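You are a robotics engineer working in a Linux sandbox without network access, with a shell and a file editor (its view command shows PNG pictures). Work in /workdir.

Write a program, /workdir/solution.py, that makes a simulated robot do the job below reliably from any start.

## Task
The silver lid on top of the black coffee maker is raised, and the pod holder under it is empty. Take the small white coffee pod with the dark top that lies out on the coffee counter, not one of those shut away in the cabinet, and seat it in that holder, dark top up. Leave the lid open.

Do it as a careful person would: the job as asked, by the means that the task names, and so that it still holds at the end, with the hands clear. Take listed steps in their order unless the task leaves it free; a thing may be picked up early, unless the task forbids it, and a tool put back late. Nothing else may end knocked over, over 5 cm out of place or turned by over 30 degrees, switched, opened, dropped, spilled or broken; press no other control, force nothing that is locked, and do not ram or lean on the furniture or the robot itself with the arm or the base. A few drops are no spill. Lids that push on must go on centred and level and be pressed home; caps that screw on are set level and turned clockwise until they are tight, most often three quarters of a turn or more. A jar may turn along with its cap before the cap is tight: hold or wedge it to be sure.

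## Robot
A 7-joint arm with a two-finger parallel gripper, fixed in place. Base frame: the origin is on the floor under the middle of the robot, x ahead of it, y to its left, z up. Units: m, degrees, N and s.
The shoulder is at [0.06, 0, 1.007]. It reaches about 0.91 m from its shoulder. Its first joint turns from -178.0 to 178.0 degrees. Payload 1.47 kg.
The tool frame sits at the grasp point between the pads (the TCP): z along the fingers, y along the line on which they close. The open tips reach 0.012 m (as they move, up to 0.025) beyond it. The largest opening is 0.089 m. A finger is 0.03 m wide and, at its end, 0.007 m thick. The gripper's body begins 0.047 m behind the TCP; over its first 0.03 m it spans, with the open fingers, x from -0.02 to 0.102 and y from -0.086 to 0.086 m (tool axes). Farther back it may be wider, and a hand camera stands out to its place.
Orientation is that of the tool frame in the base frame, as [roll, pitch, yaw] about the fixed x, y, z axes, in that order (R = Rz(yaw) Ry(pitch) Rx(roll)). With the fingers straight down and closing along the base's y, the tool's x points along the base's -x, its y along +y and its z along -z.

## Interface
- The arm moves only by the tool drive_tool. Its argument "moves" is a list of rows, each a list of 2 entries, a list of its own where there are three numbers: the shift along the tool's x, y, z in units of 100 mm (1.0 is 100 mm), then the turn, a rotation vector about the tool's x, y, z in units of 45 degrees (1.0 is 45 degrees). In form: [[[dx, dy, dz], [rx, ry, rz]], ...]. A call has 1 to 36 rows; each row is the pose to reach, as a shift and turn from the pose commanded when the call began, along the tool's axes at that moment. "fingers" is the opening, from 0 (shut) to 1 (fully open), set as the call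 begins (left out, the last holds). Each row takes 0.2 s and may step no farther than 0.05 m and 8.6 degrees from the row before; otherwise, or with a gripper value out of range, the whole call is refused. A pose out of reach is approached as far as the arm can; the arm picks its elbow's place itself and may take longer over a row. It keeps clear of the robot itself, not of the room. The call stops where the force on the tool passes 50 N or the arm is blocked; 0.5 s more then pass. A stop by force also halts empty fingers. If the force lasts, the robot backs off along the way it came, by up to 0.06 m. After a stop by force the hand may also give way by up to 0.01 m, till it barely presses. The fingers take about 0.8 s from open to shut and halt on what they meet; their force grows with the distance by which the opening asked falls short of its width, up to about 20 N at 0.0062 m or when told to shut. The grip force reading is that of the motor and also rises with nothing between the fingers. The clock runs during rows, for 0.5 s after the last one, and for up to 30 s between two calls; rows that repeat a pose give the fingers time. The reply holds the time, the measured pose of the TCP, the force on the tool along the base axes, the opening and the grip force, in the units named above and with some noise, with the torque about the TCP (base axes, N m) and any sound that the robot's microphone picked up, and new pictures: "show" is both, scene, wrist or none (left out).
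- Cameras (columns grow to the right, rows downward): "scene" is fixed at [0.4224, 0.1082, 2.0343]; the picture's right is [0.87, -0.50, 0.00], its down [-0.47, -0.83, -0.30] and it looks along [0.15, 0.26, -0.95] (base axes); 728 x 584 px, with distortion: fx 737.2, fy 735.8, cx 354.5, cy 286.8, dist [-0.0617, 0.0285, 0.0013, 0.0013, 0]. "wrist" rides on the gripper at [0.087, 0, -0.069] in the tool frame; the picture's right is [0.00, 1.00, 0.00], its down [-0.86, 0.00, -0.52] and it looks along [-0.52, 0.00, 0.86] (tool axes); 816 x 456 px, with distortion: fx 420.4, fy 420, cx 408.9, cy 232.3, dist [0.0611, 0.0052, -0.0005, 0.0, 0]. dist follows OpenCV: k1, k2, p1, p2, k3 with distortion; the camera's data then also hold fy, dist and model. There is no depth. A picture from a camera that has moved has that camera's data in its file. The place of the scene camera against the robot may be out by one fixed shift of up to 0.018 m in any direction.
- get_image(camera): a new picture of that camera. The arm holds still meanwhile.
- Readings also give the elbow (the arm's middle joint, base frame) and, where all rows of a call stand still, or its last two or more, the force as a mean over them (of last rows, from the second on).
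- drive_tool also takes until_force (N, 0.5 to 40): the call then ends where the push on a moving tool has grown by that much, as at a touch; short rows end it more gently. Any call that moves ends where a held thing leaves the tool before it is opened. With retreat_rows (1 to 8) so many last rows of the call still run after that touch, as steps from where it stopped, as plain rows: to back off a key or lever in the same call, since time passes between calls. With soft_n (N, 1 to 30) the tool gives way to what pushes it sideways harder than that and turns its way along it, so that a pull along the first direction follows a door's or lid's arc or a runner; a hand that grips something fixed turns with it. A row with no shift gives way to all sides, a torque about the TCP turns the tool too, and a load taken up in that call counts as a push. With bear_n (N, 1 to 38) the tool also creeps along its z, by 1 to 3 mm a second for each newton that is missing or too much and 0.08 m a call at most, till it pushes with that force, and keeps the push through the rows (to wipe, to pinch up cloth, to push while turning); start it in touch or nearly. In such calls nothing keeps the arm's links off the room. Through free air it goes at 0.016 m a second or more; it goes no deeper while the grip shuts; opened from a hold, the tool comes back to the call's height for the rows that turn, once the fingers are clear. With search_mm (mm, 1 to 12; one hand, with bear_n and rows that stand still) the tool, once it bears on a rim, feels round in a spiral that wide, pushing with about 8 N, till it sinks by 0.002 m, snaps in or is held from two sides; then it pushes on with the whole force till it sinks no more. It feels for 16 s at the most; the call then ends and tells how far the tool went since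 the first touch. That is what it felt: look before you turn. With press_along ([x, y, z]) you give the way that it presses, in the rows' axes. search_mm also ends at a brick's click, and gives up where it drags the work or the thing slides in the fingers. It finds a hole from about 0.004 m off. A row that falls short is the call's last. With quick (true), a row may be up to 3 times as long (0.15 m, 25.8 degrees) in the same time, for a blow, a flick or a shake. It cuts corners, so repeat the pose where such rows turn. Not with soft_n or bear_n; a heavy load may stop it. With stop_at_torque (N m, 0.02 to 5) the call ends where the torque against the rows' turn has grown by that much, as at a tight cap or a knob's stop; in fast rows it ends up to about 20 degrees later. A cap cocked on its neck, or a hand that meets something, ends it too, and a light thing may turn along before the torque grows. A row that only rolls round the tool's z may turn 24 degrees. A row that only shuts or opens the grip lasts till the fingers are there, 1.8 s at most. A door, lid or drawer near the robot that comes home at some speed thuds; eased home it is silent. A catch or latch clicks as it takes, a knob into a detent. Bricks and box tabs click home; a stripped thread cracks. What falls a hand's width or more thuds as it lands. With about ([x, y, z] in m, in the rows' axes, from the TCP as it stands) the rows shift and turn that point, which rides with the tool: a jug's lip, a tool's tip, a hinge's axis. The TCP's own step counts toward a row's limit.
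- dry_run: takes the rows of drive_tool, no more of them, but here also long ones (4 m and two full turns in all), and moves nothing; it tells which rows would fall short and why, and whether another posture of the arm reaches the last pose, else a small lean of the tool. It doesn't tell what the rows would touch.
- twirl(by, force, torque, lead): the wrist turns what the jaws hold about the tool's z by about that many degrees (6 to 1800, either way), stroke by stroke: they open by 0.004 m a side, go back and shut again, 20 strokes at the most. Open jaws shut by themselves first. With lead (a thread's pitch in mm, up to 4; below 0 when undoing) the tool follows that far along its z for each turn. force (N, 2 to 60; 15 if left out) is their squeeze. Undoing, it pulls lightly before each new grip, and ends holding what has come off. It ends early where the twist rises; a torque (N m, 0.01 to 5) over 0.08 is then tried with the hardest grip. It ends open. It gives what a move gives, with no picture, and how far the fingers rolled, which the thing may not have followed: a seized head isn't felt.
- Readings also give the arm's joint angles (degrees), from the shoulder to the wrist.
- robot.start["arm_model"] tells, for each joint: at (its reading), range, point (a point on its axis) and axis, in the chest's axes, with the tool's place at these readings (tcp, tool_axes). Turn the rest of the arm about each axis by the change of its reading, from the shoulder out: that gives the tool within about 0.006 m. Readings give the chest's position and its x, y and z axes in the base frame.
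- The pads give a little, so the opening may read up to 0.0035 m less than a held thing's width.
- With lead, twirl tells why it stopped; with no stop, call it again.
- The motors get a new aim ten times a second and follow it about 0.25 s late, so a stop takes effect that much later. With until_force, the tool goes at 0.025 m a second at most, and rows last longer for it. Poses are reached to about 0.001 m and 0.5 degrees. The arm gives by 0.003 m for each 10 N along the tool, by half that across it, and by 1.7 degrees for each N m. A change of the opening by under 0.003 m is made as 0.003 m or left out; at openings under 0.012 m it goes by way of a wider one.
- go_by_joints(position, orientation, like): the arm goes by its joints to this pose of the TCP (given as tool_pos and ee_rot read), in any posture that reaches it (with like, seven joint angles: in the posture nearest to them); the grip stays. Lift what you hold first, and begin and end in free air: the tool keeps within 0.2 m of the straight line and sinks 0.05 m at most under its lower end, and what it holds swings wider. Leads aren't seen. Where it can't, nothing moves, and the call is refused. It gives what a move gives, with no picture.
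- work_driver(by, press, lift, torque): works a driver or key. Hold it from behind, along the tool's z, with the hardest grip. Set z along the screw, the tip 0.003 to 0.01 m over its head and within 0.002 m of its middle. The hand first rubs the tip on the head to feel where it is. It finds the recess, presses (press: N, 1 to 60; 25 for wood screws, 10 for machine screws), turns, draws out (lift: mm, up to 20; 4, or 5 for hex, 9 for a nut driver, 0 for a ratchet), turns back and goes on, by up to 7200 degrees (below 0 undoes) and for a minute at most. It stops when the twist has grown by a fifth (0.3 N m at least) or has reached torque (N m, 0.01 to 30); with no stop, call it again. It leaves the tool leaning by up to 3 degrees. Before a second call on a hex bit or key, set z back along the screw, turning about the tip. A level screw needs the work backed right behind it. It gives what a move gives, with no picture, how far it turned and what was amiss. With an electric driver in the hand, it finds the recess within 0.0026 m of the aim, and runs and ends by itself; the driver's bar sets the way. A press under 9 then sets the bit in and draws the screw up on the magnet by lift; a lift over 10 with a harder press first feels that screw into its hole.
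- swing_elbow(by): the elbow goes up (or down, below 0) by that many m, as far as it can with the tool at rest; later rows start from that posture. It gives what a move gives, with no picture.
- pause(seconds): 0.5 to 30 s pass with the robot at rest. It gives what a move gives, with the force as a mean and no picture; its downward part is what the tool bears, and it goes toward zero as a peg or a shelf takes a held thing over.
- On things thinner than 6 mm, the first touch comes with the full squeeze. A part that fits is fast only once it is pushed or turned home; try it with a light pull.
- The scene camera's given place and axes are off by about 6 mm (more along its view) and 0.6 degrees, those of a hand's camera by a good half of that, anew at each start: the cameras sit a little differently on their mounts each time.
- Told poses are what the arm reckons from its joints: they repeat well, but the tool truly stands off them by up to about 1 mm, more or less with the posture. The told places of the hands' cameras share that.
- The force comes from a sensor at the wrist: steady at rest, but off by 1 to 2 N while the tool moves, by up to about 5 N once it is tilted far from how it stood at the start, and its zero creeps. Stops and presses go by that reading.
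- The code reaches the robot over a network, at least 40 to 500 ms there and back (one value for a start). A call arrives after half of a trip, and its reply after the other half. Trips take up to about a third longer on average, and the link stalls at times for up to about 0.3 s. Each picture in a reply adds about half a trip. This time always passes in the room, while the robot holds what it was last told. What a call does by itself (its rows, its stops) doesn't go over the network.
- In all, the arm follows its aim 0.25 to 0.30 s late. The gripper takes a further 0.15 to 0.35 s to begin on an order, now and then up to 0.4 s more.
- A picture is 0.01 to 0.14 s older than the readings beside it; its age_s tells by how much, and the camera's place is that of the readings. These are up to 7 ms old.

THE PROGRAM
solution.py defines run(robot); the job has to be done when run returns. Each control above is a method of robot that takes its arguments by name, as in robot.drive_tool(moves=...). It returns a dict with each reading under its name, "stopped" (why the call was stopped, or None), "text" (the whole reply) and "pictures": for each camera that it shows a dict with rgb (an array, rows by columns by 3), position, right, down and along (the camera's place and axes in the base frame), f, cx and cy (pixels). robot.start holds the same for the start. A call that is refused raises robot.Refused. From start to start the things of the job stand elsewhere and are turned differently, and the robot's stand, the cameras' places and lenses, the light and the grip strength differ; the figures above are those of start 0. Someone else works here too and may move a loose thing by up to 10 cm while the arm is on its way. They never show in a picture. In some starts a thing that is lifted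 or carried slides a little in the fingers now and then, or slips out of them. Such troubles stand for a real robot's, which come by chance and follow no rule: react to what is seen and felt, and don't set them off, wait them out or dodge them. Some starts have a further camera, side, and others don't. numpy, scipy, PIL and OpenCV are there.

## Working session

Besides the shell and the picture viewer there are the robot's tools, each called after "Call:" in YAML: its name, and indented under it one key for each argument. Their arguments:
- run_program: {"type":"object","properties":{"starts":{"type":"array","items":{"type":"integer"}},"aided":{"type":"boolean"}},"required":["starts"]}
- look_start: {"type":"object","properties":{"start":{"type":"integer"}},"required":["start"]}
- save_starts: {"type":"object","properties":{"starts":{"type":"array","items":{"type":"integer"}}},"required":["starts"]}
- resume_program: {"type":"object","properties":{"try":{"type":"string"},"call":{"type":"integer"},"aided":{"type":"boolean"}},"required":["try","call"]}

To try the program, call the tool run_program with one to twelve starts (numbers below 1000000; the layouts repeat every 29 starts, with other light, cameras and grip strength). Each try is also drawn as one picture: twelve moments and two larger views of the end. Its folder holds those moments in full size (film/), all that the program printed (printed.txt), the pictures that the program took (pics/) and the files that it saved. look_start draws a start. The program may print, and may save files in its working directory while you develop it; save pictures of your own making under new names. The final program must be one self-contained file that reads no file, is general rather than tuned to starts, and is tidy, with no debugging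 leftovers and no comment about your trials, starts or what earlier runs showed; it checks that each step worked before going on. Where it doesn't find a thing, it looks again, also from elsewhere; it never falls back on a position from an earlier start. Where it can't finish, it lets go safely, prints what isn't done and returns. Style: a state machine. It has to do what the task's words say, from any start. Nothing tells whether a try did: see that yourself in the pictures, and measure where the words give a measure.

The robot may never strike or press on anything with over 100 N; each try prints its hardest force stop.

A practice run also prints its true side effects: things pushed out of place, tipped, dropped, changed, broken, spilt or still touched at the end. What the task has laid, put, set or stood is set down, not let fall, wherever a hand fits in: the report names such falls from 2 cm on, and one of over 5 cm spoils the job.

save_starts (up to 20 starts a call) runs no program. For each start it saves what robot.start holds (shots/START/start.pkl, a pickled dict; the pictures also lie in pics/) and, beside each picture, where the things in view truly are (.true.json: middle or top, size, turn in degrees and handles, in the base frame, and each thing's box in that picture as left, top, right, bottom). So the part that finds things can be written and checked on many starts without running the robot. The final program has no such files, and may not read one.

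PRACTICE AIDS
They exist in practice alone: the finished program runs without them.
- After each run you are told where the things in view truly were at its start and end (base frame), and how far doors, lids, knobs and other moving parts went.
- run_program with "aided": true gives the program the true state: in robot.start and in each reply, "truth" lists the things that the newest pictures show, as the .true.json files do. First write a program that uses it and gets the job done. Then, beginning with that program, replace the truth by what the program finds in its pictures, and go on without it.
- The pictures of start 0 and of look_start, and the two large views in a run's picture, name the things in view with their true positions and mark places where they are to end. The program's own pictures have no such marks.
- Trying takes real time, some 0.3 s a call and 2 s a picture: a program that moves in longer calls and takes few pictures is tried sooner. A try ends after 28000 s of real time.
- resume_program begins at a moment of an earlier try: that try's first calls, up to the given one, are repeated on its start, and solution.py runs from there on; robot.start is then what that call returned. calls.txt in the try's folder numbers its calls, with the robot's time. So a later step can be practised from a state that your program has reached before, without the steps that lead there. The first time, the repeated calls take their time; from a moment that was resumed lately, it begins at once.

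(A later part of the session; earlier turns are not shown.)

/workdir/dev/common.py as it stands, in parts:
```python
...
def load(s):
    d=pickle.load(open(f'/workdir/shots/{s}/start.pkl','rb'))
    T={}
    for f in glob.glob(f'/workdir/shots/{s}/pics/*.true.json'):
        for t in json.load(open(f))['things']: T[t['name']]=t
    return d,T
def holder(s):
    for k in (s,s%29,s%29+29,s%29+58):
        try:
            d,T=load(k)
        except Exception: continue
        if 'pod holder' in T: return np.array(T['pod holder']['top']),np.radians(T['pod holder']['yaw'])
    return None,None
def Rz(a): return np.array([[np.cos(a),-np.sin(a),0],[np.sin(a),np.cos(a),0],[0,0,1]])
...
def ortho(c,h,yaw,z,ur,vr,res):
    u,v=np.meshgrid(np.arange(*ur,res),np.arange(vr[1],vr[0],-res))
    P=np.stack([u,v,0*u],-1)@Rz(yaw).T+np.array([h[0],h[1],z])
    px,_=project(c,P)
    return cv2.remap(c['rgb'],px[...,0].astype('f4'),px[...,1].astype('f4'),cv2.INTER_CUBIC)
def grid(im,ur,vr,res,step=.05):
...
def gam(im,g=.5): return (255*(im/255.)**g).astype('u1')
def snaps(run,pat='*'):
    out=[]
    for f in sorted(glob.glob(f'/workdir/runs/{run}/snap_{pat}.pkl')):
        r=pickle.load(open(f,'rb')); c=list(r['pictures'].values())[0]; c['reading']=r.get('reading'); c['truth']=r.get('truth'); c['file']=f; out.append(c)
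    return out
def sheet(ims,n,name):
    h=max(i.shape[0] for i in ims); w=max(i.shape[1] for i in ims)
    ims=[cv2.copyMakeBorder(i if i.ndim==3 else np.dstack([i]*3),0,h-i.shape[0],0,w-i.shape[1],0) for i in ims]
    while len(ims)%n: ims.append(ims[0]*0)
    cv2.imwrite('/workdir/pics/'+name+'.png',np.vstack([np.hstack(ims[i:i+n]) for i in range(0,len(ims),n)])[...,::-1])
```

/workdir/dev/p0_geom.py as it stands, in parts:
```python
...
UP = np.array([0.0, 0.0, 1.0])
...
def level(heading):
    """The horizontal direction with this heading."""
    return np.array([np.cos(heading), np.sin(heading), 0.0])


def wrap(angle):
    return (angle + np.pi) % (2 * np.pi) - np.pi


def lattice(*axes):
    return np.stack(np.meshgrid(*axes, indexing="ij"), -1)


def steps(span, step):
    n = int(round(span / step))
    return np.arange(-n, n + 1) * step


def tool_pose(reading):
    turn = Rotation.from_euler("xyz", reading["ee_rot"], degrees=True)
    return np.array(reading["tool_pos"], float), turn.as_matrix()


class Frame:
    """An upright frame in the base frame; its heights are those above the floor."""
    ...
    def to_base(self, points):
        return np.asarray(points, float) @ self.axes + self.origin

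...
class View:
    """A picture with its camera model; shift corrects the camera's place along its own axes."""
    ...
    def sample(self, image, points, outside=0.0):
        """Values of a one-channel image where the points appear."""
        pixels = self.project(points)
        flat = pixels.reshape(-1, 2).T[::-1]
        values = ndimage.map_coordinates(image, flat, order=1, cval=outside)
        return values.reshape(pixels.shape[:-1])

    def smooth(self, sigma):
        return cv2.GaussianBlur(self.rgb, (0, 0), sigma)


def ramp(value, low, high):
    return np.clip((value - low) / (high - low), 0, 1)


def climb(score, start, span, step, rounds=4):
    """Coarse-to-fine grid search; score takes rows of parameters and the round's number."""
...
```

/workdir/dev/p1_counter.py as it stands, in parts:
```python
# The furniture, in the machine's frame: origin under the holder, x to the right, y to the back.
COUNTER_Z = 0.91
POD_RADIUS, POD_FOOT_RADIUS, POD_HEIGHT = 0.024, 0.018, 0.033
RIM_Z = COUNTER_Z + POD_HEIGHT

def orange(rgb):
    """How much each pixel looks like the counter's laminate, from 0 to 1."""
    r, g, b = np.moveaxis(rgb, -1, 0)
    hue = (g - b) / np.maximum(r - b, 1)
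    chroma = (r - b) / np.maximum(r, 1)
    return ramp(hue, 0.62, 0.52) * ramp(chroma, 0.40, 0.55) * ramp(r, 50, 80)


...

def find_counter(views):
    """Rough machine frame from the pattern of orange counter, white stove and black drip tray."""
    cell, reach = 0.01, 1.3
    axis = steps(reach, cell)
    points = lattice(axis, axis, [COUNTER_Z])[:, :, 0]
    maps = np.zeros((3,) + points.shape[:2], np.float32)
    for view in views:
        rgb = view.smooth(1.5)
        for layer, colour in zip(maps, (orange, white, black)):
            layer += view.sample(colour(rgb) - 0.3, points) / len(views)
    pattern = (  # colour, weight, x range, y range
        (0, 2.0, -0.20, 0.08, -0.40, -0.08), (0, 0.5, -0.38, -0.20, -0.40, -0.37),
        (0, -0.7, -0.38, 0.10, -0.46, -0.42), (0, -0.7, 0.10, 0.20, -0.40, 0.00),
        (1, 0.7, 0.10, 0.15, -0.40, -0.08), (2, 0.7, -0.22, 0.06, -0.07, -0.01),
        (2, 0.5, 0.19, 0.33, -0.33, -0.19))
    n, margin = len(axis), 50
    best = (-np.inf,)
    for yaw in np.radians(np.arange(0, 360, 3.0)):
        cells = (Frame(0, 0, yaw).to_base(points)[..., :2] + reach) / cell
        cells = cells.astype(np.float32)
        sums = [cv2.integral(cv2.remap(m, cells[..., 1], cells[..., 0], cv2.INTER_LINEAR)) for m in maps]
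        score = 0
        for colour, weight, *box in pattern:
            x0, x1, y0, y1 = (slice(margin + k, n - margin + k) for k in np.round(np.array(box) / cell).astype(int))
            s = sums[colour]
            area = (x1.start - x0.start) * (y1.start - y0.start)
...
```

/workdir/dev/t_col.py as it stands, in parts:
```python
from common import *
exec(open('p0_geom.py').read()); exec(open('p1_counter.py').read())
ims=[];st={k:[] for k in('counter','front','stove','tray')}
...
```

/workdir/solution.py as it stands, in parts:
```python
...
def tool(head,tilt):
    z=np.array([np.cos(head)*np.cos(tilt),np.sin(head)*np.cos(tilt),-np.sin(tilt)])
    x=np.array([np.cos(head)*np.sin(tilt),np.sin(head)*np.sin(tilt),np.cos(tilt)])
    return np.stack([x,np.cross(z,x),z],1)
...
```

View /workdir/pics/t.png

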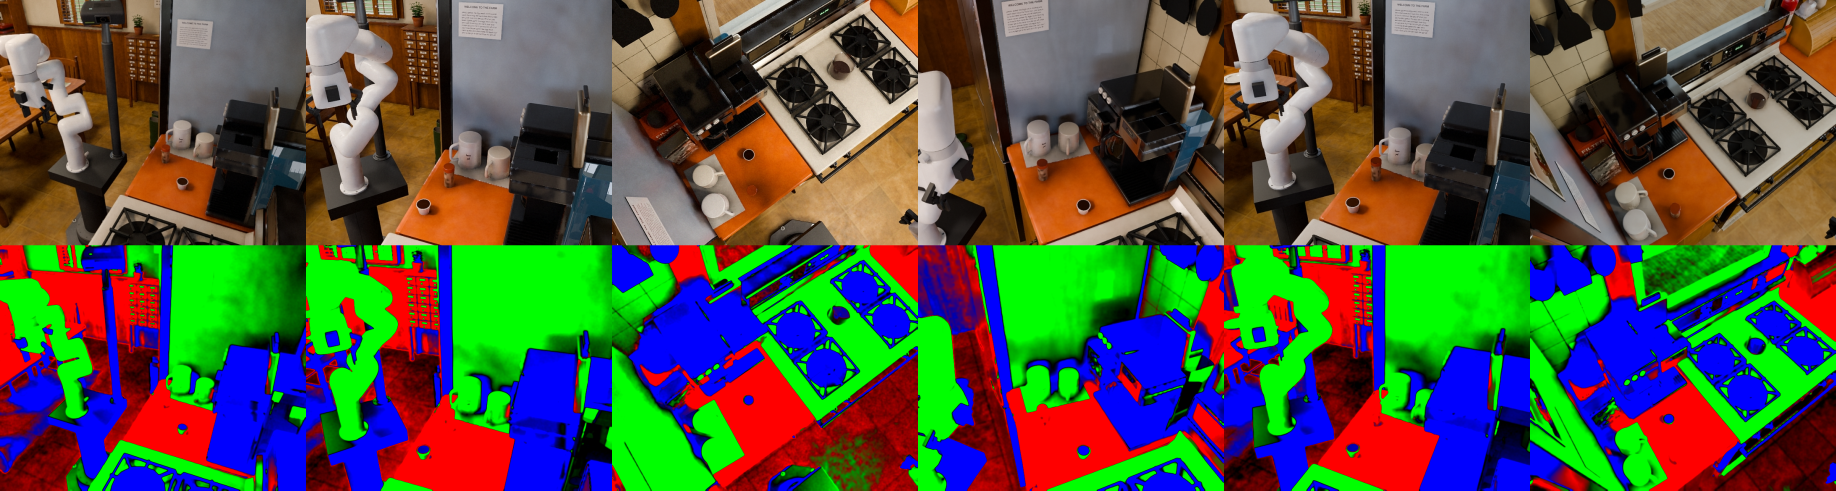

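```bash
cd /workdir/dev; python3 - <<'EOF'
s=open('p1_counter.py').read()
s=s.replace("ramp(hue, 0.62, 0.52) * ramp(chroma, 0.40, 0.55) * ramp(r, 50, 80)","ramp(hue, 0.54, 0.47) * ramp(chroma, 0.55, 0.75) * ramp(r, 60, 130)")
s=s.replace("""(0, 2.0, -0.20, 0.08, -0.40, -0.08), (0, 0.5, -0.38, -0.20, -0.40, -0.37),
        (0, -0.7, -0.38, 0.10, -0.46, -0.42), (0, -0.7, 0.10, 0.20, -0.40, 0.00),
        (1, 0.7, 0.10, 0.15, -0.40, -0.08), (2, 0.7, -0.22, 0.06, -0.07, -0.01),
        (2, 0.5, 0.19, 0.33, -0.33, -0.19))""","""(0, 2.0, -0.21, 0.08, -0.40, -0.08), (0, 0.4, -0.38, -0.20, -0.40, -0.37),
        (0, -0.7, -0.38, 0.10, -0.45, -0.41), (0, -0.7, 0.08, 0.14, -0.40, -0.08),
        (0, -0.4, -0.22, 0.06, -0.07, -0.03), (1, 0.5, 0.09, 0.15, -0.40, -0.08),
        (2, 0.5, -0.22, 0.06, -0.07, -0.01), (2, 0.3, 0.20, 0.33, -0.32, -0.20))""")
open('p1_counter.py','w').write(s)
EOF
cat > t_counter.py <<'EOF'
from common import *
import time
exec(open('p0_geom.py').read()); exec(open('p1_counter.py').read())
E={}
for s in range(40):
    d,T=load(s); h,y=holder(s); out=[]
    if h is None: continue
    for cams in (['scene'],['scene','side'],['side']):
        if cams[-1] not in d['pictures']: continue
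        F,sc=find_counter([View(d['pictures'][c]) for c in cams])
        E.setdefault(str(cams),[]).append(((F.origin-h)[:2]@Rz(y)[:2,:2]*1e3).tolist()+[np.degrees(wrap(F.yaw-y)),sc])
for k,e in E.items(): print(k,np.percentile(e,[0,10,50,90,100],axis=0).T.round(1).tolist())
EOF
python3 t_counter.py
```

```text
['scene'] [[-45.9, -29.5, -7.9, 11.9, 22.6], [-24.1, -13.3, -1.4, 7.7, 19.5], [-3.0, -0.0, 3.0, 6.0, 9.0], [1.8, 1.9, 2.3, 2.7, 2.9]]
['scene', 'side'] [[-36.6, -30.5, -7.9, 12.0, 22.6], [-24.0, -9.9, -0.4, 15.9, 20.2], [-0.0, -0.0, 3.0, 6.0, 9.0], [2.0, 2.1, 2.4, 2.6, 2.7]]
['side'] [[-50.3, -32.0, -0.6, 12.1, 22.6], [-14.3, -13.0, 2.1, 18.9, 28.3], [-0.0, -0.0, -0.0, 8.1, 12.0], [1.9, 2.1, 2.5, 2.8, 2.9]]
```

```bash
cd /workdir/dev; python3 - <<'EOF'
s=open('p1_counter.py').read()
a=s.index("        (0, 2.0, -0.21"); b=s.index("    n, margin")
s=s[:a]+"""        (0, 1.5, -0.20, 0.08, -0.40, -0.12),
        (0, 0.7, -0.36, 0.08, -0.40, -0.38), (0, -0.7, -0.36, 0.08, -0.43, -0.41),
        (0, 0.7, 0.06, 0.08, -0.40, -0.10), (0, -0.7, 0.09, 0.11, -0.40, -0.10),
        (1, 0.5, 0.10, 0.15, -0.40, -0.10), (2, 0.4, -0.15, 0.06, -0.06, -0.01),
        (2, 0.3, 0.21, 0.32, -0.31, -0.21))
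"""+s[b:]
s=s.replace("np.arange(0, 360, 3.0)","np.arange(0, 360, 2.0)")
open('p1_counter.py','w').write(s)
EOF
python3 t_counter.py; python3 -c "
from common import *
exec(open('p0_geom.py').read()); exec(open('p1_counter.py').read())
ims=[]
for s in (0,1):
    h,y=holder(s); c=snaps('004_start%d'%s,'*over*')[0]
    F,sc=find_counter([View(c)]); print(((F.origin-h)[:2]@Rz(y)[:2,:2]*1e3).round(),np.degrees(wrap(F.yaw-y)),sc)
    ur,vr=(-.42,.42),(-.48,.05); ims.append(grid(ortho(c,h,y,.91,ur,vr,.001),ur,vr,.001))
sheet(ims,2,'t')
"
```

```text
['scene'] [[-160.9, -39.4, -12.9, 9.8, 15.3], [-461.2, -19.4, -4.0, 9.9, 13.4], [-1.0, -1.0, 1.0, 6.3, 175.0], [1.8, 2.0, 2.6, 2.9, 3.1]]
['scene', 'side'] [[-46.7, -32.7, -11.4, 4.7, 15.3], [-24.0, -11.4, -0.3, 11.3, 17.1], [-1.0, -0.7, 1.0, 6.0, 7.0], [2.2, 2.3, 2.5, 2.8, 2.9]]
['side'] [[-148.0, -42.4, -11.1, 7.1, 15.6], [-484.0, -11.4, -0.3, 17.7, 28.6], [-180.0, -1.0, 1.0, 6.0, 9.0], [2.1, 2.3, 2.8, 3.0, 3.1]]
[-11.  19.] 0.9999999999999887 2.8577593623818096
[-33.   4.] 6.000000000000009 2.763588671834356
```

View /workdir/pics/t.png

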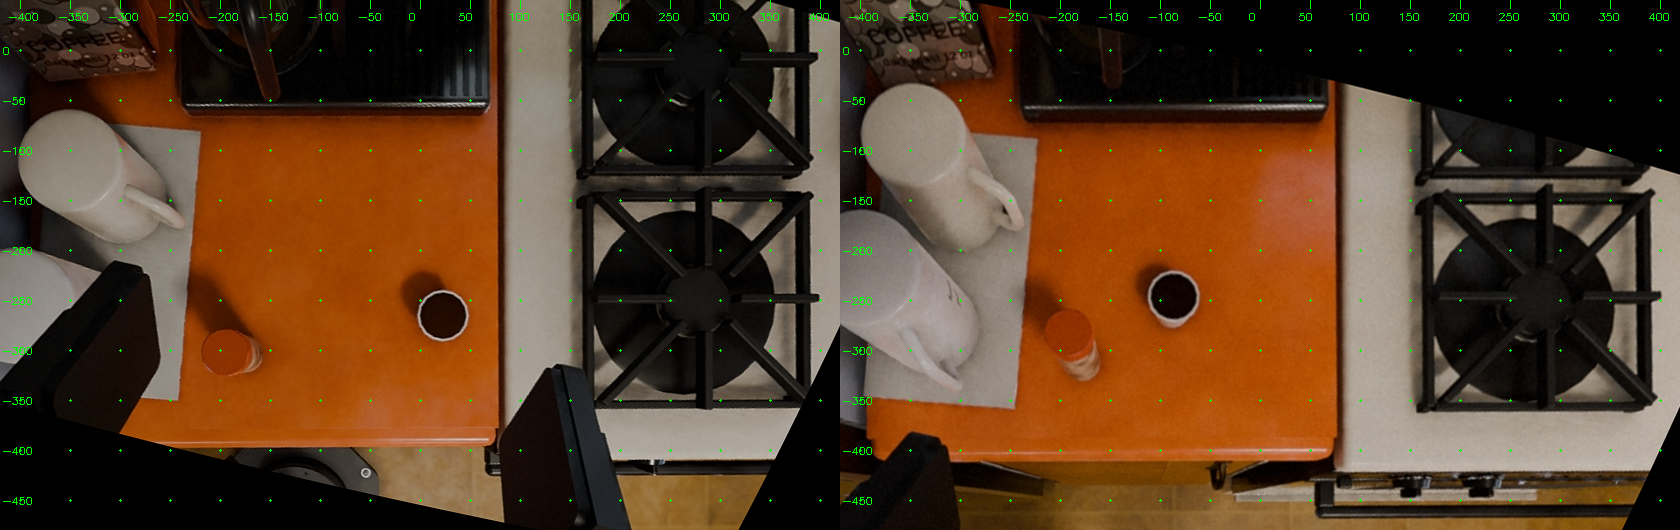

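```bash
cd /workdir/dev; python3 - <<'EOF'
s=open('p1_counter.py').read()
s=s[:s.index("def find_counter")]
s=s.replace("COUNTER_Z = 0.91\n","COUNTER_Z = 0.91\nCOUNTER_LEFT, COUNTER_RIGHT, COUNTER_FRONT, TRAY_FRONT = -0.39, 0.078, -0.402, -0.072\n")
s+='''def placed(poses, points):
    """Machine-frame points in the base frame, for each row (x, y, yaw, rise) of poses."""
    x, y, yaw, rise = poses.T[:, :, None]
    u, v, z = points.T
    cos, sin = np.cos(yaw), np.sin(yaw)
    return np.stack([x + cos * u - sin * v, y + sin * u + cos * v, z + rise], -1)


def search_counter(views):
    """Rough machine frame from the pattern of orange counter, white stove and black drip tray."""
    cell, reach, margin = 0.01, 1.5, 50
    axis = steps(reach, cell)
    inner = axis[margin:-margin]
    points = lattice(axis, axis, [COUNTER_Z])[:, :, 0]
    maps = np.zeros((3,) + points.shape[:2], np.float32)
    for view in views:
        rgb = view.smooth(1.5)
        for layer, colour in zip(maps, (orange, white, black)):
            layer += view.sample(colour(rgb) - 0.3, points) / len(views)
    pattern = (  # colour, weight, x range, y range
        (0, 2.0, -0.21, 0.08, -0.40, -0.08), (0, 0.4, -0.38, -0.20, -0.40, -0.37),
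        (0, -0.7, -0.38, 0.10, -0.45, -0.41), (0, -0.7, 0.08, 0.14, -0.40, -0.08),
        (0, -0.4, -0.22, 0.06, -0.07, -0.03), (1, 0.5, 0.09, 0.15, -0.40, -0.08),
        (2, 0.5, -0.22, 0.06, -0.07, -0.01), (2, 0.3, 0.20, 0.33, -0.32, -0.20))
    best = (-np.inf,)
    for yaw in np.radians(np.arange(0, 360, 4.0)):
        cells = np.float32((Frame(0, 0, yaw).to_base(points)[..., :2] + reach) / cell)
        sums = [cv2.integral(cv2.remap(m, cells[..., 1], cells[..., 0], cv2.INTER_LINEAR)) for m in maps]
        score = np.where(inner > -COUNTER_FRONT, 0.0, -np.inf)  # the robot stands before the counter
        for colour, weight, *box in pattern:
            edges = np.round(np.array(box) / cell).astype(int)
            x0, x1, y0, y1 = (slice(margin + k, margin + k + len(inner)) for k in edges)
            total = sums[colour][x1, y1] - sums[colour][x0, y1] - sums[colour][x1, y0] + sums[colour][x0, y0]
            score = score + weight * total / ((edges[1] - edges[0]) * (edges[3] - edges[2]))
        i, j = np.unravel_index(np.argmax(score), score.shape)
        best = max(best, (score[i, j], yaw, inner[i], inner[j]))
    score, yaw, x, y = best
    return Frame(*Frame(0, 0, yaw).to_base([x, y, 0])[:2], wrap(yaw)), score


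def fit_counter(view, guess):
    """Machine frame from the counter's edges at the stove, the front and the drip tray."""
    edges = (((COUNTER_RIGHT, -0.38), (COUNTER_RIGHT, -0.09), (1, 0), 24),
             ((-0.22, COUNTER_FRONT), (0.06, COUNTER_FRONT), (0, -1), 12),
             ((-0.20, TRAY_FRONT), (0.05, TRAY_FRONT), (0, 1), 12))
    points = np.vstack([np.linspace((*a, COUNTER_Z), (*b, COUNTER_Z), n) for a, b, _, n in edges])
    outward = np.vstack([np.tile((*out, 0), (n, 1)) for _, _, out, n in edges])
    image = cv2.GaussianBlur(orange(view.smooth(1.0)), (0, 0), 1.5)

    def score(poses, round_):
        offset = outward * 0.008 / 1.4 ** round_
        inside = view.sample(image, placed(poses, points - offset))
        outside = view.sample(image, placed(poses, points + offset), outside=1.0)
        return (inside * (1 - outside)).mean(-1)

    pose, quality = climb(score, [*guess.origin[:2], guess.yaw, 0], [0.07, 0.06, 0.2, 0], [0.006, 0.006, 0.02, 1])
    return Frame(*pose[:3]), quality


def find_counter(views):
    """The machine's frame as the counter gives it, or None."""
    guess, likeness = search_counter(views)
    frame, quality = max((fit_counter(view, guess) for view in views), key=lambda fit: fit[1])
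    return frame if likeness > 1.4 and quality > 0.35 else None
'''
open('p1_counter.py','w').write(s)
EOF
cat > t_counter.py <<'EOF'
from common import *
import time
exec(open('p0_geom.py').read()); exec(open('p1_counter.py').read())
E={}
def ev(views,h,y):
    G,sc=search_counter(views); F,q=max((fit_counter(v,G) for v in views),key=lambda f:f[1])
    return ((F.origin-h)[:2]@Rz(y)[:2,:2]*1e3).tolist()+[np.degrees(wrap(F.yaw-y)),sc,q*10]
for s in range(40):
    d,T=load(s); h,y=holder(s); out=[]
    if h is None: continue
    for cams in (['scene'],['scene','side'],['side']):
        if cams[-1] not in d['pictures']: continue
        t=time.time(); E.setdefault(str(cams),[]).append(ev([View(d['pictures'][c]) for c in cams],h,y))
print(time.time()-t)
for k,e in E.items(): print(k,np.percentile(e,[0,10,50,90,100],axis=0).T.round(1).tolist())
for s in (0,1): print(np.round(ev([View(snaps('004_start%d'%s,'*over*')[0])],*holder(s)),1))
EOF
python3 t_counter.py
```

```text
0.6676170825958252
['scene'] [[-12.2, -8.9, 1.4, 19.6, 22.9], [-32.5, -17.4, -6.4, 4.3, 14.3], [-0.7, -0.5, 0.1, 0.6, 2.3], [1.8, 2.0, 2.5, 2.8, 3.0], [2.2, 3.6, 5.1, 6.2, 6.7]]
['scene', 'side'] [[-16.5, -10.2, 1.7, 16.8, 21.5], [-17.1, -14.6, -2.8, 12.4, 18.1], [-0.6, -0.3, 0.2, 0.6, 0.7], [2.1, 2.3, 2.5, 2.7, 2.7], [4.9, 5.2, 6.0, 6.7, 7.1]]
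['side'] [[-17.2, -8.1, 2.0, 14.5, 20.0], [-21.7, -12.7, -3.6, 12.9, 18.4], [-0.6, -0.2, 0.3, 0.7, 0.7], [1.9, 2.3, 2.7, 2.9, 2.9], [4.0, 5.0, 5.7, 6.7, 7.1]]
[-2.6  5.6  0.7  2.6  6.9]
[-4.2 -8.   0.7  2.8  6.2]
```

```bash
cd /workdir/dev; sed -i 's/likeness > 1.4 and quality > 0.35/likeness > 1.4 and quality > 0.2/' p1_counter.py; cat > p4_hand.py <<'EOF'


def hand_rotation(heading, tilt):
    """Tool axes with the fingers pointing along heading, tilt below level, the camera on top."""
    ahead = level(heading)
    z = ahead * np.cos(tilt) - UP * np.sin(tilt)
    x = ahead * np.sin(tilt) + UP * np.cos(tilt)
    return np.stack([x, np.cross(z, x), z], 1)


def turn_between(a, b):
    return Rotation.from_matrix(a.T @ b).as_rotvec()


class Hand:
    """Moves the tool through poses given in the base frame."""

    def __init__(self, robot):
        self.robot = robot
        self.reading = robot.start
        self.pos, self.rot = tool_pose(robot.start)

    @property
    def gap(self):
        return self.reading["finger_gap"]

    def note(self, reading, aimed_rot):
        """Take a reply in; the aimed orientation is steadier than the read one while both agree."""
        self.reading = reading
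        self.pos, rot = tool_pose(reading)
        error = turn_between(aimed_rot, rot)
        agrees = np.linalg.norm(error) < np.radians(1.0)
        self.rot = aimed_rot @ Rotation.from_rotvec(0.2 * error).as_matrix() if agrees else rot

    def rows(self, poses):
        return [[(self.rot.T @ (pos - self.pos) / 0.1).tolist(),
                 (turn_between(self.rot, rot) / np.radians(45)).tolist()] for pos, rot in poses]

    def line(self, waypoints, step):
        poses, (pos, rot) = [], (self.pos, self.rot)
        for next_pos, next_rot in waypoints:
            turn = turn_between(rot, next_rot)
            count = max(np.linalg.norm(next_pos - pos) / step, np.linalg.norm(turn) / np.radians(6), 1)
            for share in np.linspace(0, 1, int(np.ceil(count)) + 1)[1:]:
                poses.append((pos + share * (next_pos - pos), rot @ Rotation.from_rotvec(share * turn).as_matrix()))
            pos, rot = next_pos, next_rot
        return poses

    def move(self, *waypoints, step=0.03, **options):
        """Go through the waypoints in straight lines; tells whether nothing stopped the tool."""
        poses = self.line(waypoints, step)
        for first in range(0, len(poses), 36):
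            part = poses[first:first + 36]
            self.note(self.robot.drive_tool(moves=self.rows(part), **options), part[-1][1])
            if self.reading["stopped"] or np.linalg.norm(self.pos - part[-1][0]) > 0.008:
                return False
        return True

    def set_gap(self, gap):
        still = [[[0, 0, 0], [0, 0, 0]]] * 4
        self.note(self.robot.drive_tool(moves=still, fingers=min(gap / FULL_GAP, 1.0)), self.rot)

    def picture(self, camera="wrist"):
        return self.robot.get_image(camera=camera)["pictures"][camera]
EOF
cat > exp3.py <<'EOF'
import pickle,time
FULL_GAP=.089
def L(*a): print(*a,file=open('log.txt','a'))
def run(robot):
    h=Hand(robot); n=[0]
    def log(tag):
        l=h.reading; L(tag,l['time_s'],l['tool_pos'],'q',l['joint angles'],'elb',l['elbow'],l['stopped'])
    def snap(tag):
        r=robot.get_image(camera='wrist'); r['reading']={k:v for k,v in h.reading.items() if k!='pictures'}
        pickle.dump(r,open('snap_%02d_wrist_%s.pkl'%(n[0],tag),'wb')); n[0]+=1; log(tag); return r['pictures']['wrist']
    F=find_counter([View(p) for k,p in robot.start['pictures'].items() if k!='wrist'])
    S=np.array([.06,0,1.007]); rad=np.radians
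    home=F.to_base([-.04,-.33,1.30]); bear=np.arctan2(home[1],home[0]-.06)
    h0=np.pi if robot.start['joint angles'][6]<0 else -np.pi; p0=h.pos
    h.move(*[(p0+(home-p0)*k/6,hand_rotation(h0+(bear-h0)*k/6,np.pi/2)) for k in range(1,7)],(home,hand_rotation(bear,rad(50))))
    F=find_counter([View(snap('home'))]) or F
    R=hand_rotation(F.inward,rad(22))
    for p in ([0,-.19,1.33],[0,-.12,1.32],[0,-.07,1.29]):
        h.move((F.to_base(p),R)); snap('hole')
    for t in (40,30,22,16):
        t0=time.time(); r=robot.dry_run(moves=h.rows([(F.to_base([0,-.01,1.29]),hand_rotation(F.inward,rad(t)))])); L(t,round(time.time()-t0,2),r)
    h.move((F.to_base([0,-.22,1.3]),R),(F.to_base([.11,-.40,1.14]),hand_rotation(F.inward+rad(45),rad(33)))); snap('A')
    for hd in (0,30,60,90):
        for t in (20,35):
            g=F.to_base([-.08,-.33,.955]); Rg=hand_rotation(F.inward+rad(hd),rad(t))
            t0=time.time(); r=robot.dry_run(moves=h.rows([(g+.1*UP,Rg),(g,Rg)])); L(hd,t,round(time.time()-t0,2),r['text'])
EOF
cat p0_geom.py p1_counter.py p4_hand.py exp3.py > ../solution.py
```

```text
(no output)
```

Call:
run_program:
  starts: [1,6,17,23]
  aided: true

```text
start 1: the program ran to its end; ended at 17 s after 22 calls; force stops 0; side effects: none; picture: runs/006_start1/film.png
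truly, at the start (base frame, m): coffee pod middle [0.17, 0.562, 0.926], turned -39.0 degrees; pod holder top [0.253, 0.819, 1.2], turned 0.0 degrees
truly, at the end (base frame, m): coffee pod middle [0.17, 0.562, 0.926], turned -39.0 degrees; pod holder top [0.253, 0.819, 1.2], turned 0.0 degrees; front left burner grate middle [0.518, 0.56, 0.932], turned 0.0 degrees; front left burner knob middle [0.445, 0.392, 0.838], turned to 0.0 degrees (shut 0.0, open 200.0); oven light switch middle [0.373, 0.393, 0.828], slid to -0.0 (shut 0.0, open 0.014); back left burner knob middle [0.526, 0.392, 0.838], turned to 0.0 degrees (shut 0.0, open 200.0); toothpick jar middle [0.08, 0.51, 0.953], turned 0.0 degrees; coffee stop key middle [0.11, 0.742, 1.239], slid to -0.0 (shut 0.0, open 0.003)
truly, parts that move: coffee stop key slides from 0 (shut) to 3 (open) mm: -0 at the start, -0 to -0 on the way, -0 at the end; cup key slides from 0 (shut) to 3 (open) mm: -0 at the start, -0 to -0 on the way, -0 at the end; pot key slides from 0 (shut) to 3 (open) mm: -0 at the start, -0 to -0 on the way, -0 at the end; filter drawer slides from 0 (shut) to 125 (open) mm: 0 at the start, 0 to 0 on the way, 0 at the end; pod lid turns from 0 (shut) to 85 (open) degrees: 85 at the start, 85 to 85 on the way, 85 at the end; oven timer dial turns from 0 (shut) to 270 (open) degrees: 0 at the start, 0 to 0 on the way, 0 at the end; front left burner knob turns from 0 (shut) to 200 (open) degrees: 0 at the start, 0 to 0 on the way, 0 at the end; oven light switch slides from 0 (shut) to 14 (open) mm: -0 at the start, -0 to -0 on the way, -0 at the end

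start 6: the program ran to its end; ended at 25 s after 23 calls; force stops 0; side effects: none; picture: runs/006_start6/film.png
truly, at the start (base frame, m): coffee pod middle [0.291, 0.265, 0.927], turned 116.0 degrees; pod holder top [0.652, 0.436, 1.2], turned -45.0 degrees; toothpick jar middle [0.311, 0.339, 0.953], turned -45.0 degrees; oven light switch middle [0.436, 0.05, 0.828], slid to -0.0 (shut 0.0, open 0.014); front left burner knob middle [0.486, -0.002, 0.838], turned to 0.0 degrees (shut 0.0, open 200.0); front left burner grate middle [0.656, 0.065, 0.932], turned -45.0 degrees
truly, at the end (base frame, m): coffee pod middle [0.291, 0.265, 0.927], turned 116.0 degrees; pod holder top [0.652, 0.436, 1.2], turned -45.0 degrees; front left burner grate middle [0.656, 0.065, 0.932], turned -45.0 degrees; oven light switch middle [0.436, 0.05, 0.828], slid to -0.0 (shut 0.0, open 0.014); front left burner knob middle [0.486, -0.002, 0.838], turned to 0.0 degrees (shut 0.0, open 200.0); back left burner knob middle [0.543, -0.06, 0.838], turned to 0.0 degrees (shut 0.0, open 200.0); toothpick jar middle [0.311, 0.339, 0.953], turned -45.0 degrees; coffee stop key middle [0.496, 0.482, 1.239], slid to -0.0 (shut 0.0, open 0.003); cup key middle [0.475, 0.503, 1.239], slid to -0.0 (shut 0.0, open 0.003); back left burner grate middle [0.815, 0.224, 0.932], turned -45.0 degrees
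truly, parts that move: oven light switch slides from 0 (shut) to 14 (open) mm: -0 at the start, -0 to -0 on the way, -0 at the end; front left burner knob turns from 0 (shut) to 200 (open) degrees: 0 at the start, 0 to 0 on the way, 0 at the end; coffee stop key slides from 0 (shut) to 3 (open) mm: -0 at the start, -0 to -0 on the way, -0 at the end; cup key slides from 0 (shut) to 3 (open) mm: -0 at the start, -0 to -0 on the way, -0 at the end; pot key slides from 0 (shut) to 3 (open) mm: -0 at the start, -0 to -0 on the way, -0 at the end; filter drawer slides from 0 (shut) to 125 (open) mm: 0 at the start, 0 to 0 on the way, 0 at the end; pod lid turns from 0 (shut) to 85 (open) degrees: 85 at the start, 85 to 85 on the way, 85 at the end; oven timer dial turns from 0 (shut) to 270 (open) degrees: 0 at the start, 0 to 0 on the way, 0 at the end

start 17: the program ran to its end; ended at 19 s after 23 calls; force stops 0; side effects: none; picture: runs/006_start17/film.png
truly, at the start (base frame, m): coffee pod middle [0.413, 0.366, 0.926], turned 19.0 degrees; pod holder top [0.617, 0.4, 1.2], turned -45.0 degrees; front left burner grate middle [0.621, 0.03, 0.932], turned -45.0 degrees; coffee stop key middle [0.461, 0.447, 1.239], slid to -0.0 (shut 0.0, open 0.003); front left burner knob middle [0.45, -0.038, 0.838], turned to 0.0 degrees (shut 0.0, open 200.0); toothpick jar middle [0.276, 0.304, 0.953], turned -45.0 degrees; oven light switch middle [0.401, 0.014, 0.828], slid to -0.0 (shut 0.0, open 0.014); cup key middle [0.439, 0.468, 1.239], slid to -0.0 (shut 0.0, open 0.003); back left burner knob middle [0.508, -0.095, 0.838], turned to 0.0 degrees (shut 0.0, open 200.0); pot key middle [0.418, 0.489, 1.239], slid to -0.0 (shut 0.0, open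 0.003); filter drawer middle [0.495, 0.492, 1.177], slid to 0.0 (shut 0.0, open 0.125)
truly, at the end (base frame, m): coffee pod middle [0.413, 0.366, 0.926], turned 19.0 degrees; pod holder top [0.617, 0.4, 1.2], turned -45.0 degrees; front left burner grate middle [0.621, 0.03, 0.932], turned -45.0 degrees; oven light switch middle [0.401, 0.014, 0.828], slid to -0.0 (shut 0.0, open 0.014); toothpick jar middle [0.276, 0.304, 0.953], turned -45.0 degrees; coffee stop key middle [0.461, 0.447, 1.239], slid to -0.0 (shut 0.0, open 0.003); cup key middle [0.439, 0.468, 1.239], slid to -0.0 (shut 0.0, open 0.003); back left burner grate middle [0.78, 0.189, 0.932], turned -45.0 degrees
truly, parts that move: coffee stop key slides from 0 (shut) to 3 (open) mm: -0 at the start, -0 to -0 on the way, -0 at the end; front left burner knob turns from 0 (shut) to 200 (open) degrees: 0 at the start, 0 to 0 on the way, 0 at the end; oven light switch slides from 0 (shut) to 14 (open) mm: -0 at the start, -0 to -0 on the way, -0 at the end; cup key slides from 0 (shut) to 3 (open) mm: -0 at the start, -0 to -0 on the way, -0 at the end; back left burner knob turns from 0 (shut) to 200 (open) degrees: 0 at the start, 0 to 0 on the way, 0 at the end; pot key slides from 0 (shut) to 3 (open) mm: -0 at the start, -0 to -0 on the way, -0 at the end; filter drawer slides from 0 (shut) to 125 (open) mm: 0 at the start, 0 to 0 on the way, 0 at the end; pod lid turns from 0 (shut) to 85 (open) degrees: 85 at the start, 85 to 85 on the way, 85 at the end

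start 23: the program ran to its end; ended at 24 s after 22 calls; force stops 0; side effects: none; picture: runs/006_start23/film.png
truly, at the start (base frame, m): coffee pod middle [0.422, 0.21, 0.927], turned 104.0 degrees; pod holder top [0.758, 0.4, 1.2], turned -45.0 degrees; toothpick jar middle [0.417, 0.304, 0.953], turned -45.0 degrees
truly, at the end (base frame, m): coffee pod middle [0.422, 0.21, 0.927], turned 104.0 degrees; pod holder top [0.758, 0.4, 1.2], turned -45.0 degrees; front left burner grate middle [0.762, 0.03, 0.932], turned -45.0 degrees; oven light switch middle [0.542, 0.014, 0.828], slid to -0.0 (shut 0.0, open 0.014); front left burner knob middle [0.592, -0.038, 0.838], turned to 0.0 degrees (shut 0.0, open 200.0); back left burner knob middle [0.649, -0.095, 0.838], turned to 0.0 degrees (shut 0.0, open 200.0); toothpick jar middle [0.417, 0.304, 0.953], turned -45.0 degrees; coffee stop key middle [0.602, 0.447, 1.239], slid to -0.0 (shut 0.0, open 0.003); cup key middle [0.581, 0.468, 1.239], slid to -0.0 (shut 0.0, open 0.003)
truly, parts that move: coffee stop key slides from 0 (shut) to 3 (open) mm: -0 at the start, -0 to -0 on the way, -0 at the end; cup key slides from 0 (shut) to 3 (open) mm: -0 at the start, -0 to -0 on the way, -0 at the end; pot key slides from 0 (shut) to 3 (open) mm: -0 at the start, -0 to -0 on the way, -0 at the end; filter drawer slides from 0 (shut) to 125 (open) mm: 0 at the start, 0 to 0 on the way, 0 at the end; pod lid turns from 0 (shut) to 85 (open) degrees: 85 at the start, 85 to 85 on the way, 85 at the end; oven timer dial turns from 0 (shut) to 270 (open) degrees: 0 at the start, 0 to 0 on the way, 0 at the end; front left burner knob turns from 0 (shut) to 200 (open) degrees: 0 at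 the start, 0 to 0 on the way, 0 at the end; back left burner knob turns from 0 (shut) to 200 (open) degrees: 0 at the start, 0 to 0 on the way, 0 at the end
```

```bash
cd /workdir/dev; cut -c1-420 ../runs/006_start1/log.txt; grep -v "^[0-9]* [0-9.]* {" ../runs/006_start6/log.txt | cut -c1-330; python3 -c "
from common import *
ims=[]
for s in (1,6,23):
    a=snaps('006_start%d'%s,'*wrist*')
    ims+=[cv2.resize(gam(a[i]['rgb'],.8),None,fx=.7,fy=.7,interpolation=cv2.INTER_AREA) for i in (0,2,4)]
sheet(ims,3,'t')
"
```

```text
home 5.8 [0.2448, 0.4138, 1.2882] q [59.3, 22.8, 15.7, 28.2, -7.9, 129.3, -17.0] elb [0.129, 0.1451, 1.257] None
hole 9.6 [0.2738, 0.6113, 1.3301] q [49.2, 0.1, 17.7, 90.1, 44.2, 31.1, -48.5] elb [0.0808, 0.0492, 1.3] None
hole 10.9 [0.2732, 0.6832, 1.3207] q [54.3, 14.4, 18.9, 76.0, 31.0, 27.9, -38.7] elb [0.1169, 0.108, 1.279] None
hole 12.2 [0.2743, 0.7326, 1.2887] q [58.7, 24.3, 18.0, 67.8, 25.4, 25.2, -35.4] elb [0.1322, 0.15, 1.2529] None
40 0.52 {'stopped': None, 'text': 'would fall short: row 1 (row 1: the arm is stretched; short by 0.03 m and 9.0 degrees; no clear posture reaches the last pose from here)', 'would fall short': 'row 1 (row 1: the arm is stretched; short by 0.03 m and 9.0 degrees; no clear posture reaches the last pose from here)', 'truth': [{'name': 'coffee pod', 'centre': [0.17, 0.562, 0.926], 'size': [0.048, 0.048, 0.033], 'yaw': -
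30 0.27 {'stopped': None, 'text': 'would fall short: row 1 (row 1: the arm is stretched; short by 0.018 m and 2.0 degrees; no clear posture reaches the last pose from here)', 'would fall short': 'row 1 (row 1: the arm is stretched; short by 0.018 m and 2.0 degrees; no clear posture reaches the last pose from here)', 'truth': [{'name': 'coffee pod', 'centre': [0.17, 0.562, 0.926], 'size': [0.048, 0.048, 0.033], 'yaw':
22 0.2 {'stopped': None, 'text': 'every row is in reach', 'every row is in reach': '', 'truth': [{'name': 'coffee pod', 'centre': [0.17, 0.562, 0.926], 'size': [0.048, 0.048, 0.033], 'yaw': -39.0, 'tilt': 0, 'foot_top_z': [0.91, 0.943]}, {'name': 'pod holder', 'top': [0.253, 0.819, 1.2], 'size': [0.052, 0.052], 'yaw': 0.0}, {'name': 'pod lid', 'centre': [0.247, 0.88, 1.323], 'handles': [[0.247, 0.875, 1.405]], 'moves
16 0.24 {'stopped': None, 'text': 'every row is in reach', 'every row is in reach': '', 'truth': [{'name': 'coffee pod', 'centre': [0.17, 0.562, 0.926], 'size': [0.048, 0.048, 0.033], 'yaw': -39.0, 'tilt': 0, 'foot_top_z': [0.91, 0.943]}, {'name': 'pod holder', 'top': [0.253, 0.819, 1.2], 'size': [0.052, 0.052], 'yaw': 0.0}, {'name': 'pod lid', 'centre': [0.247, 0.88, 1.323], 'handles': [[0.247, 0.875, 1.405]], 'move
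A 16.4 [0.3833, 0.4007, 1.1405] q [28.1, 11.3, -0.7, 89.5, 54.0, 98.1, -108.5] elb [0.1573, 0.051, 1.2841] None
0 20 0.3 every row is in reach
0 35 0.26 every row is in reach
30 20 0.24 every row is in reach
30 35 0.22 every row is in reach
60 20 0.24 every row is in reach
60 35 0.21 every row is in reach
90 20 0.28 every row is in reach
90 35 0.22 every row is in reach
home 9.8 [0.3911, 0.2279, 1.3002] q [34.1, -35.1, 0.3, 110.1, 0.1, 65.0, -0.2] elb [-0.044, -0.0702, 1.2771] None
hole 13.3 [0.5161, 0.2975, 1.331] q [50.4, -22.1, -15.5, 113.9, 18.5, 21.4, -26.2] elb [0.0302, -0.0578, 1.297] None
hole 15.9 [0.5653, 0.3473, 1.3194] q [54.5, -9.0, -19.1, 103.7, 25.1, 19.2, -30.3] elb [0.076, -0.008, 1.3038] None
hole 17.4 [0.6011, 0.3818, 1.292] q [56.0, 0.9, -20.9, 97.3, 35.4, 17.1, -37.7] elb [0.1049, 0.0339, 1.299] None
A 23.1 [0.4468, 0.0718, 1.139] q [69.9, -50.3, -62.4, 121.0, 12.7, 72.3, -79.9] elb [0.032, -0.213, 1.2131] None
0 20 0.64 every row is in reach
0 35 0.48 every row is in reach
30 20 0.41 every row is in reach
30 35 0.51 every row is in reach
60 20 0.43 every row is in reach
60 35 0.5 every row is in reach
90 20 0.51 every row is in reach
90 35 0.47 every row is in reach
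```

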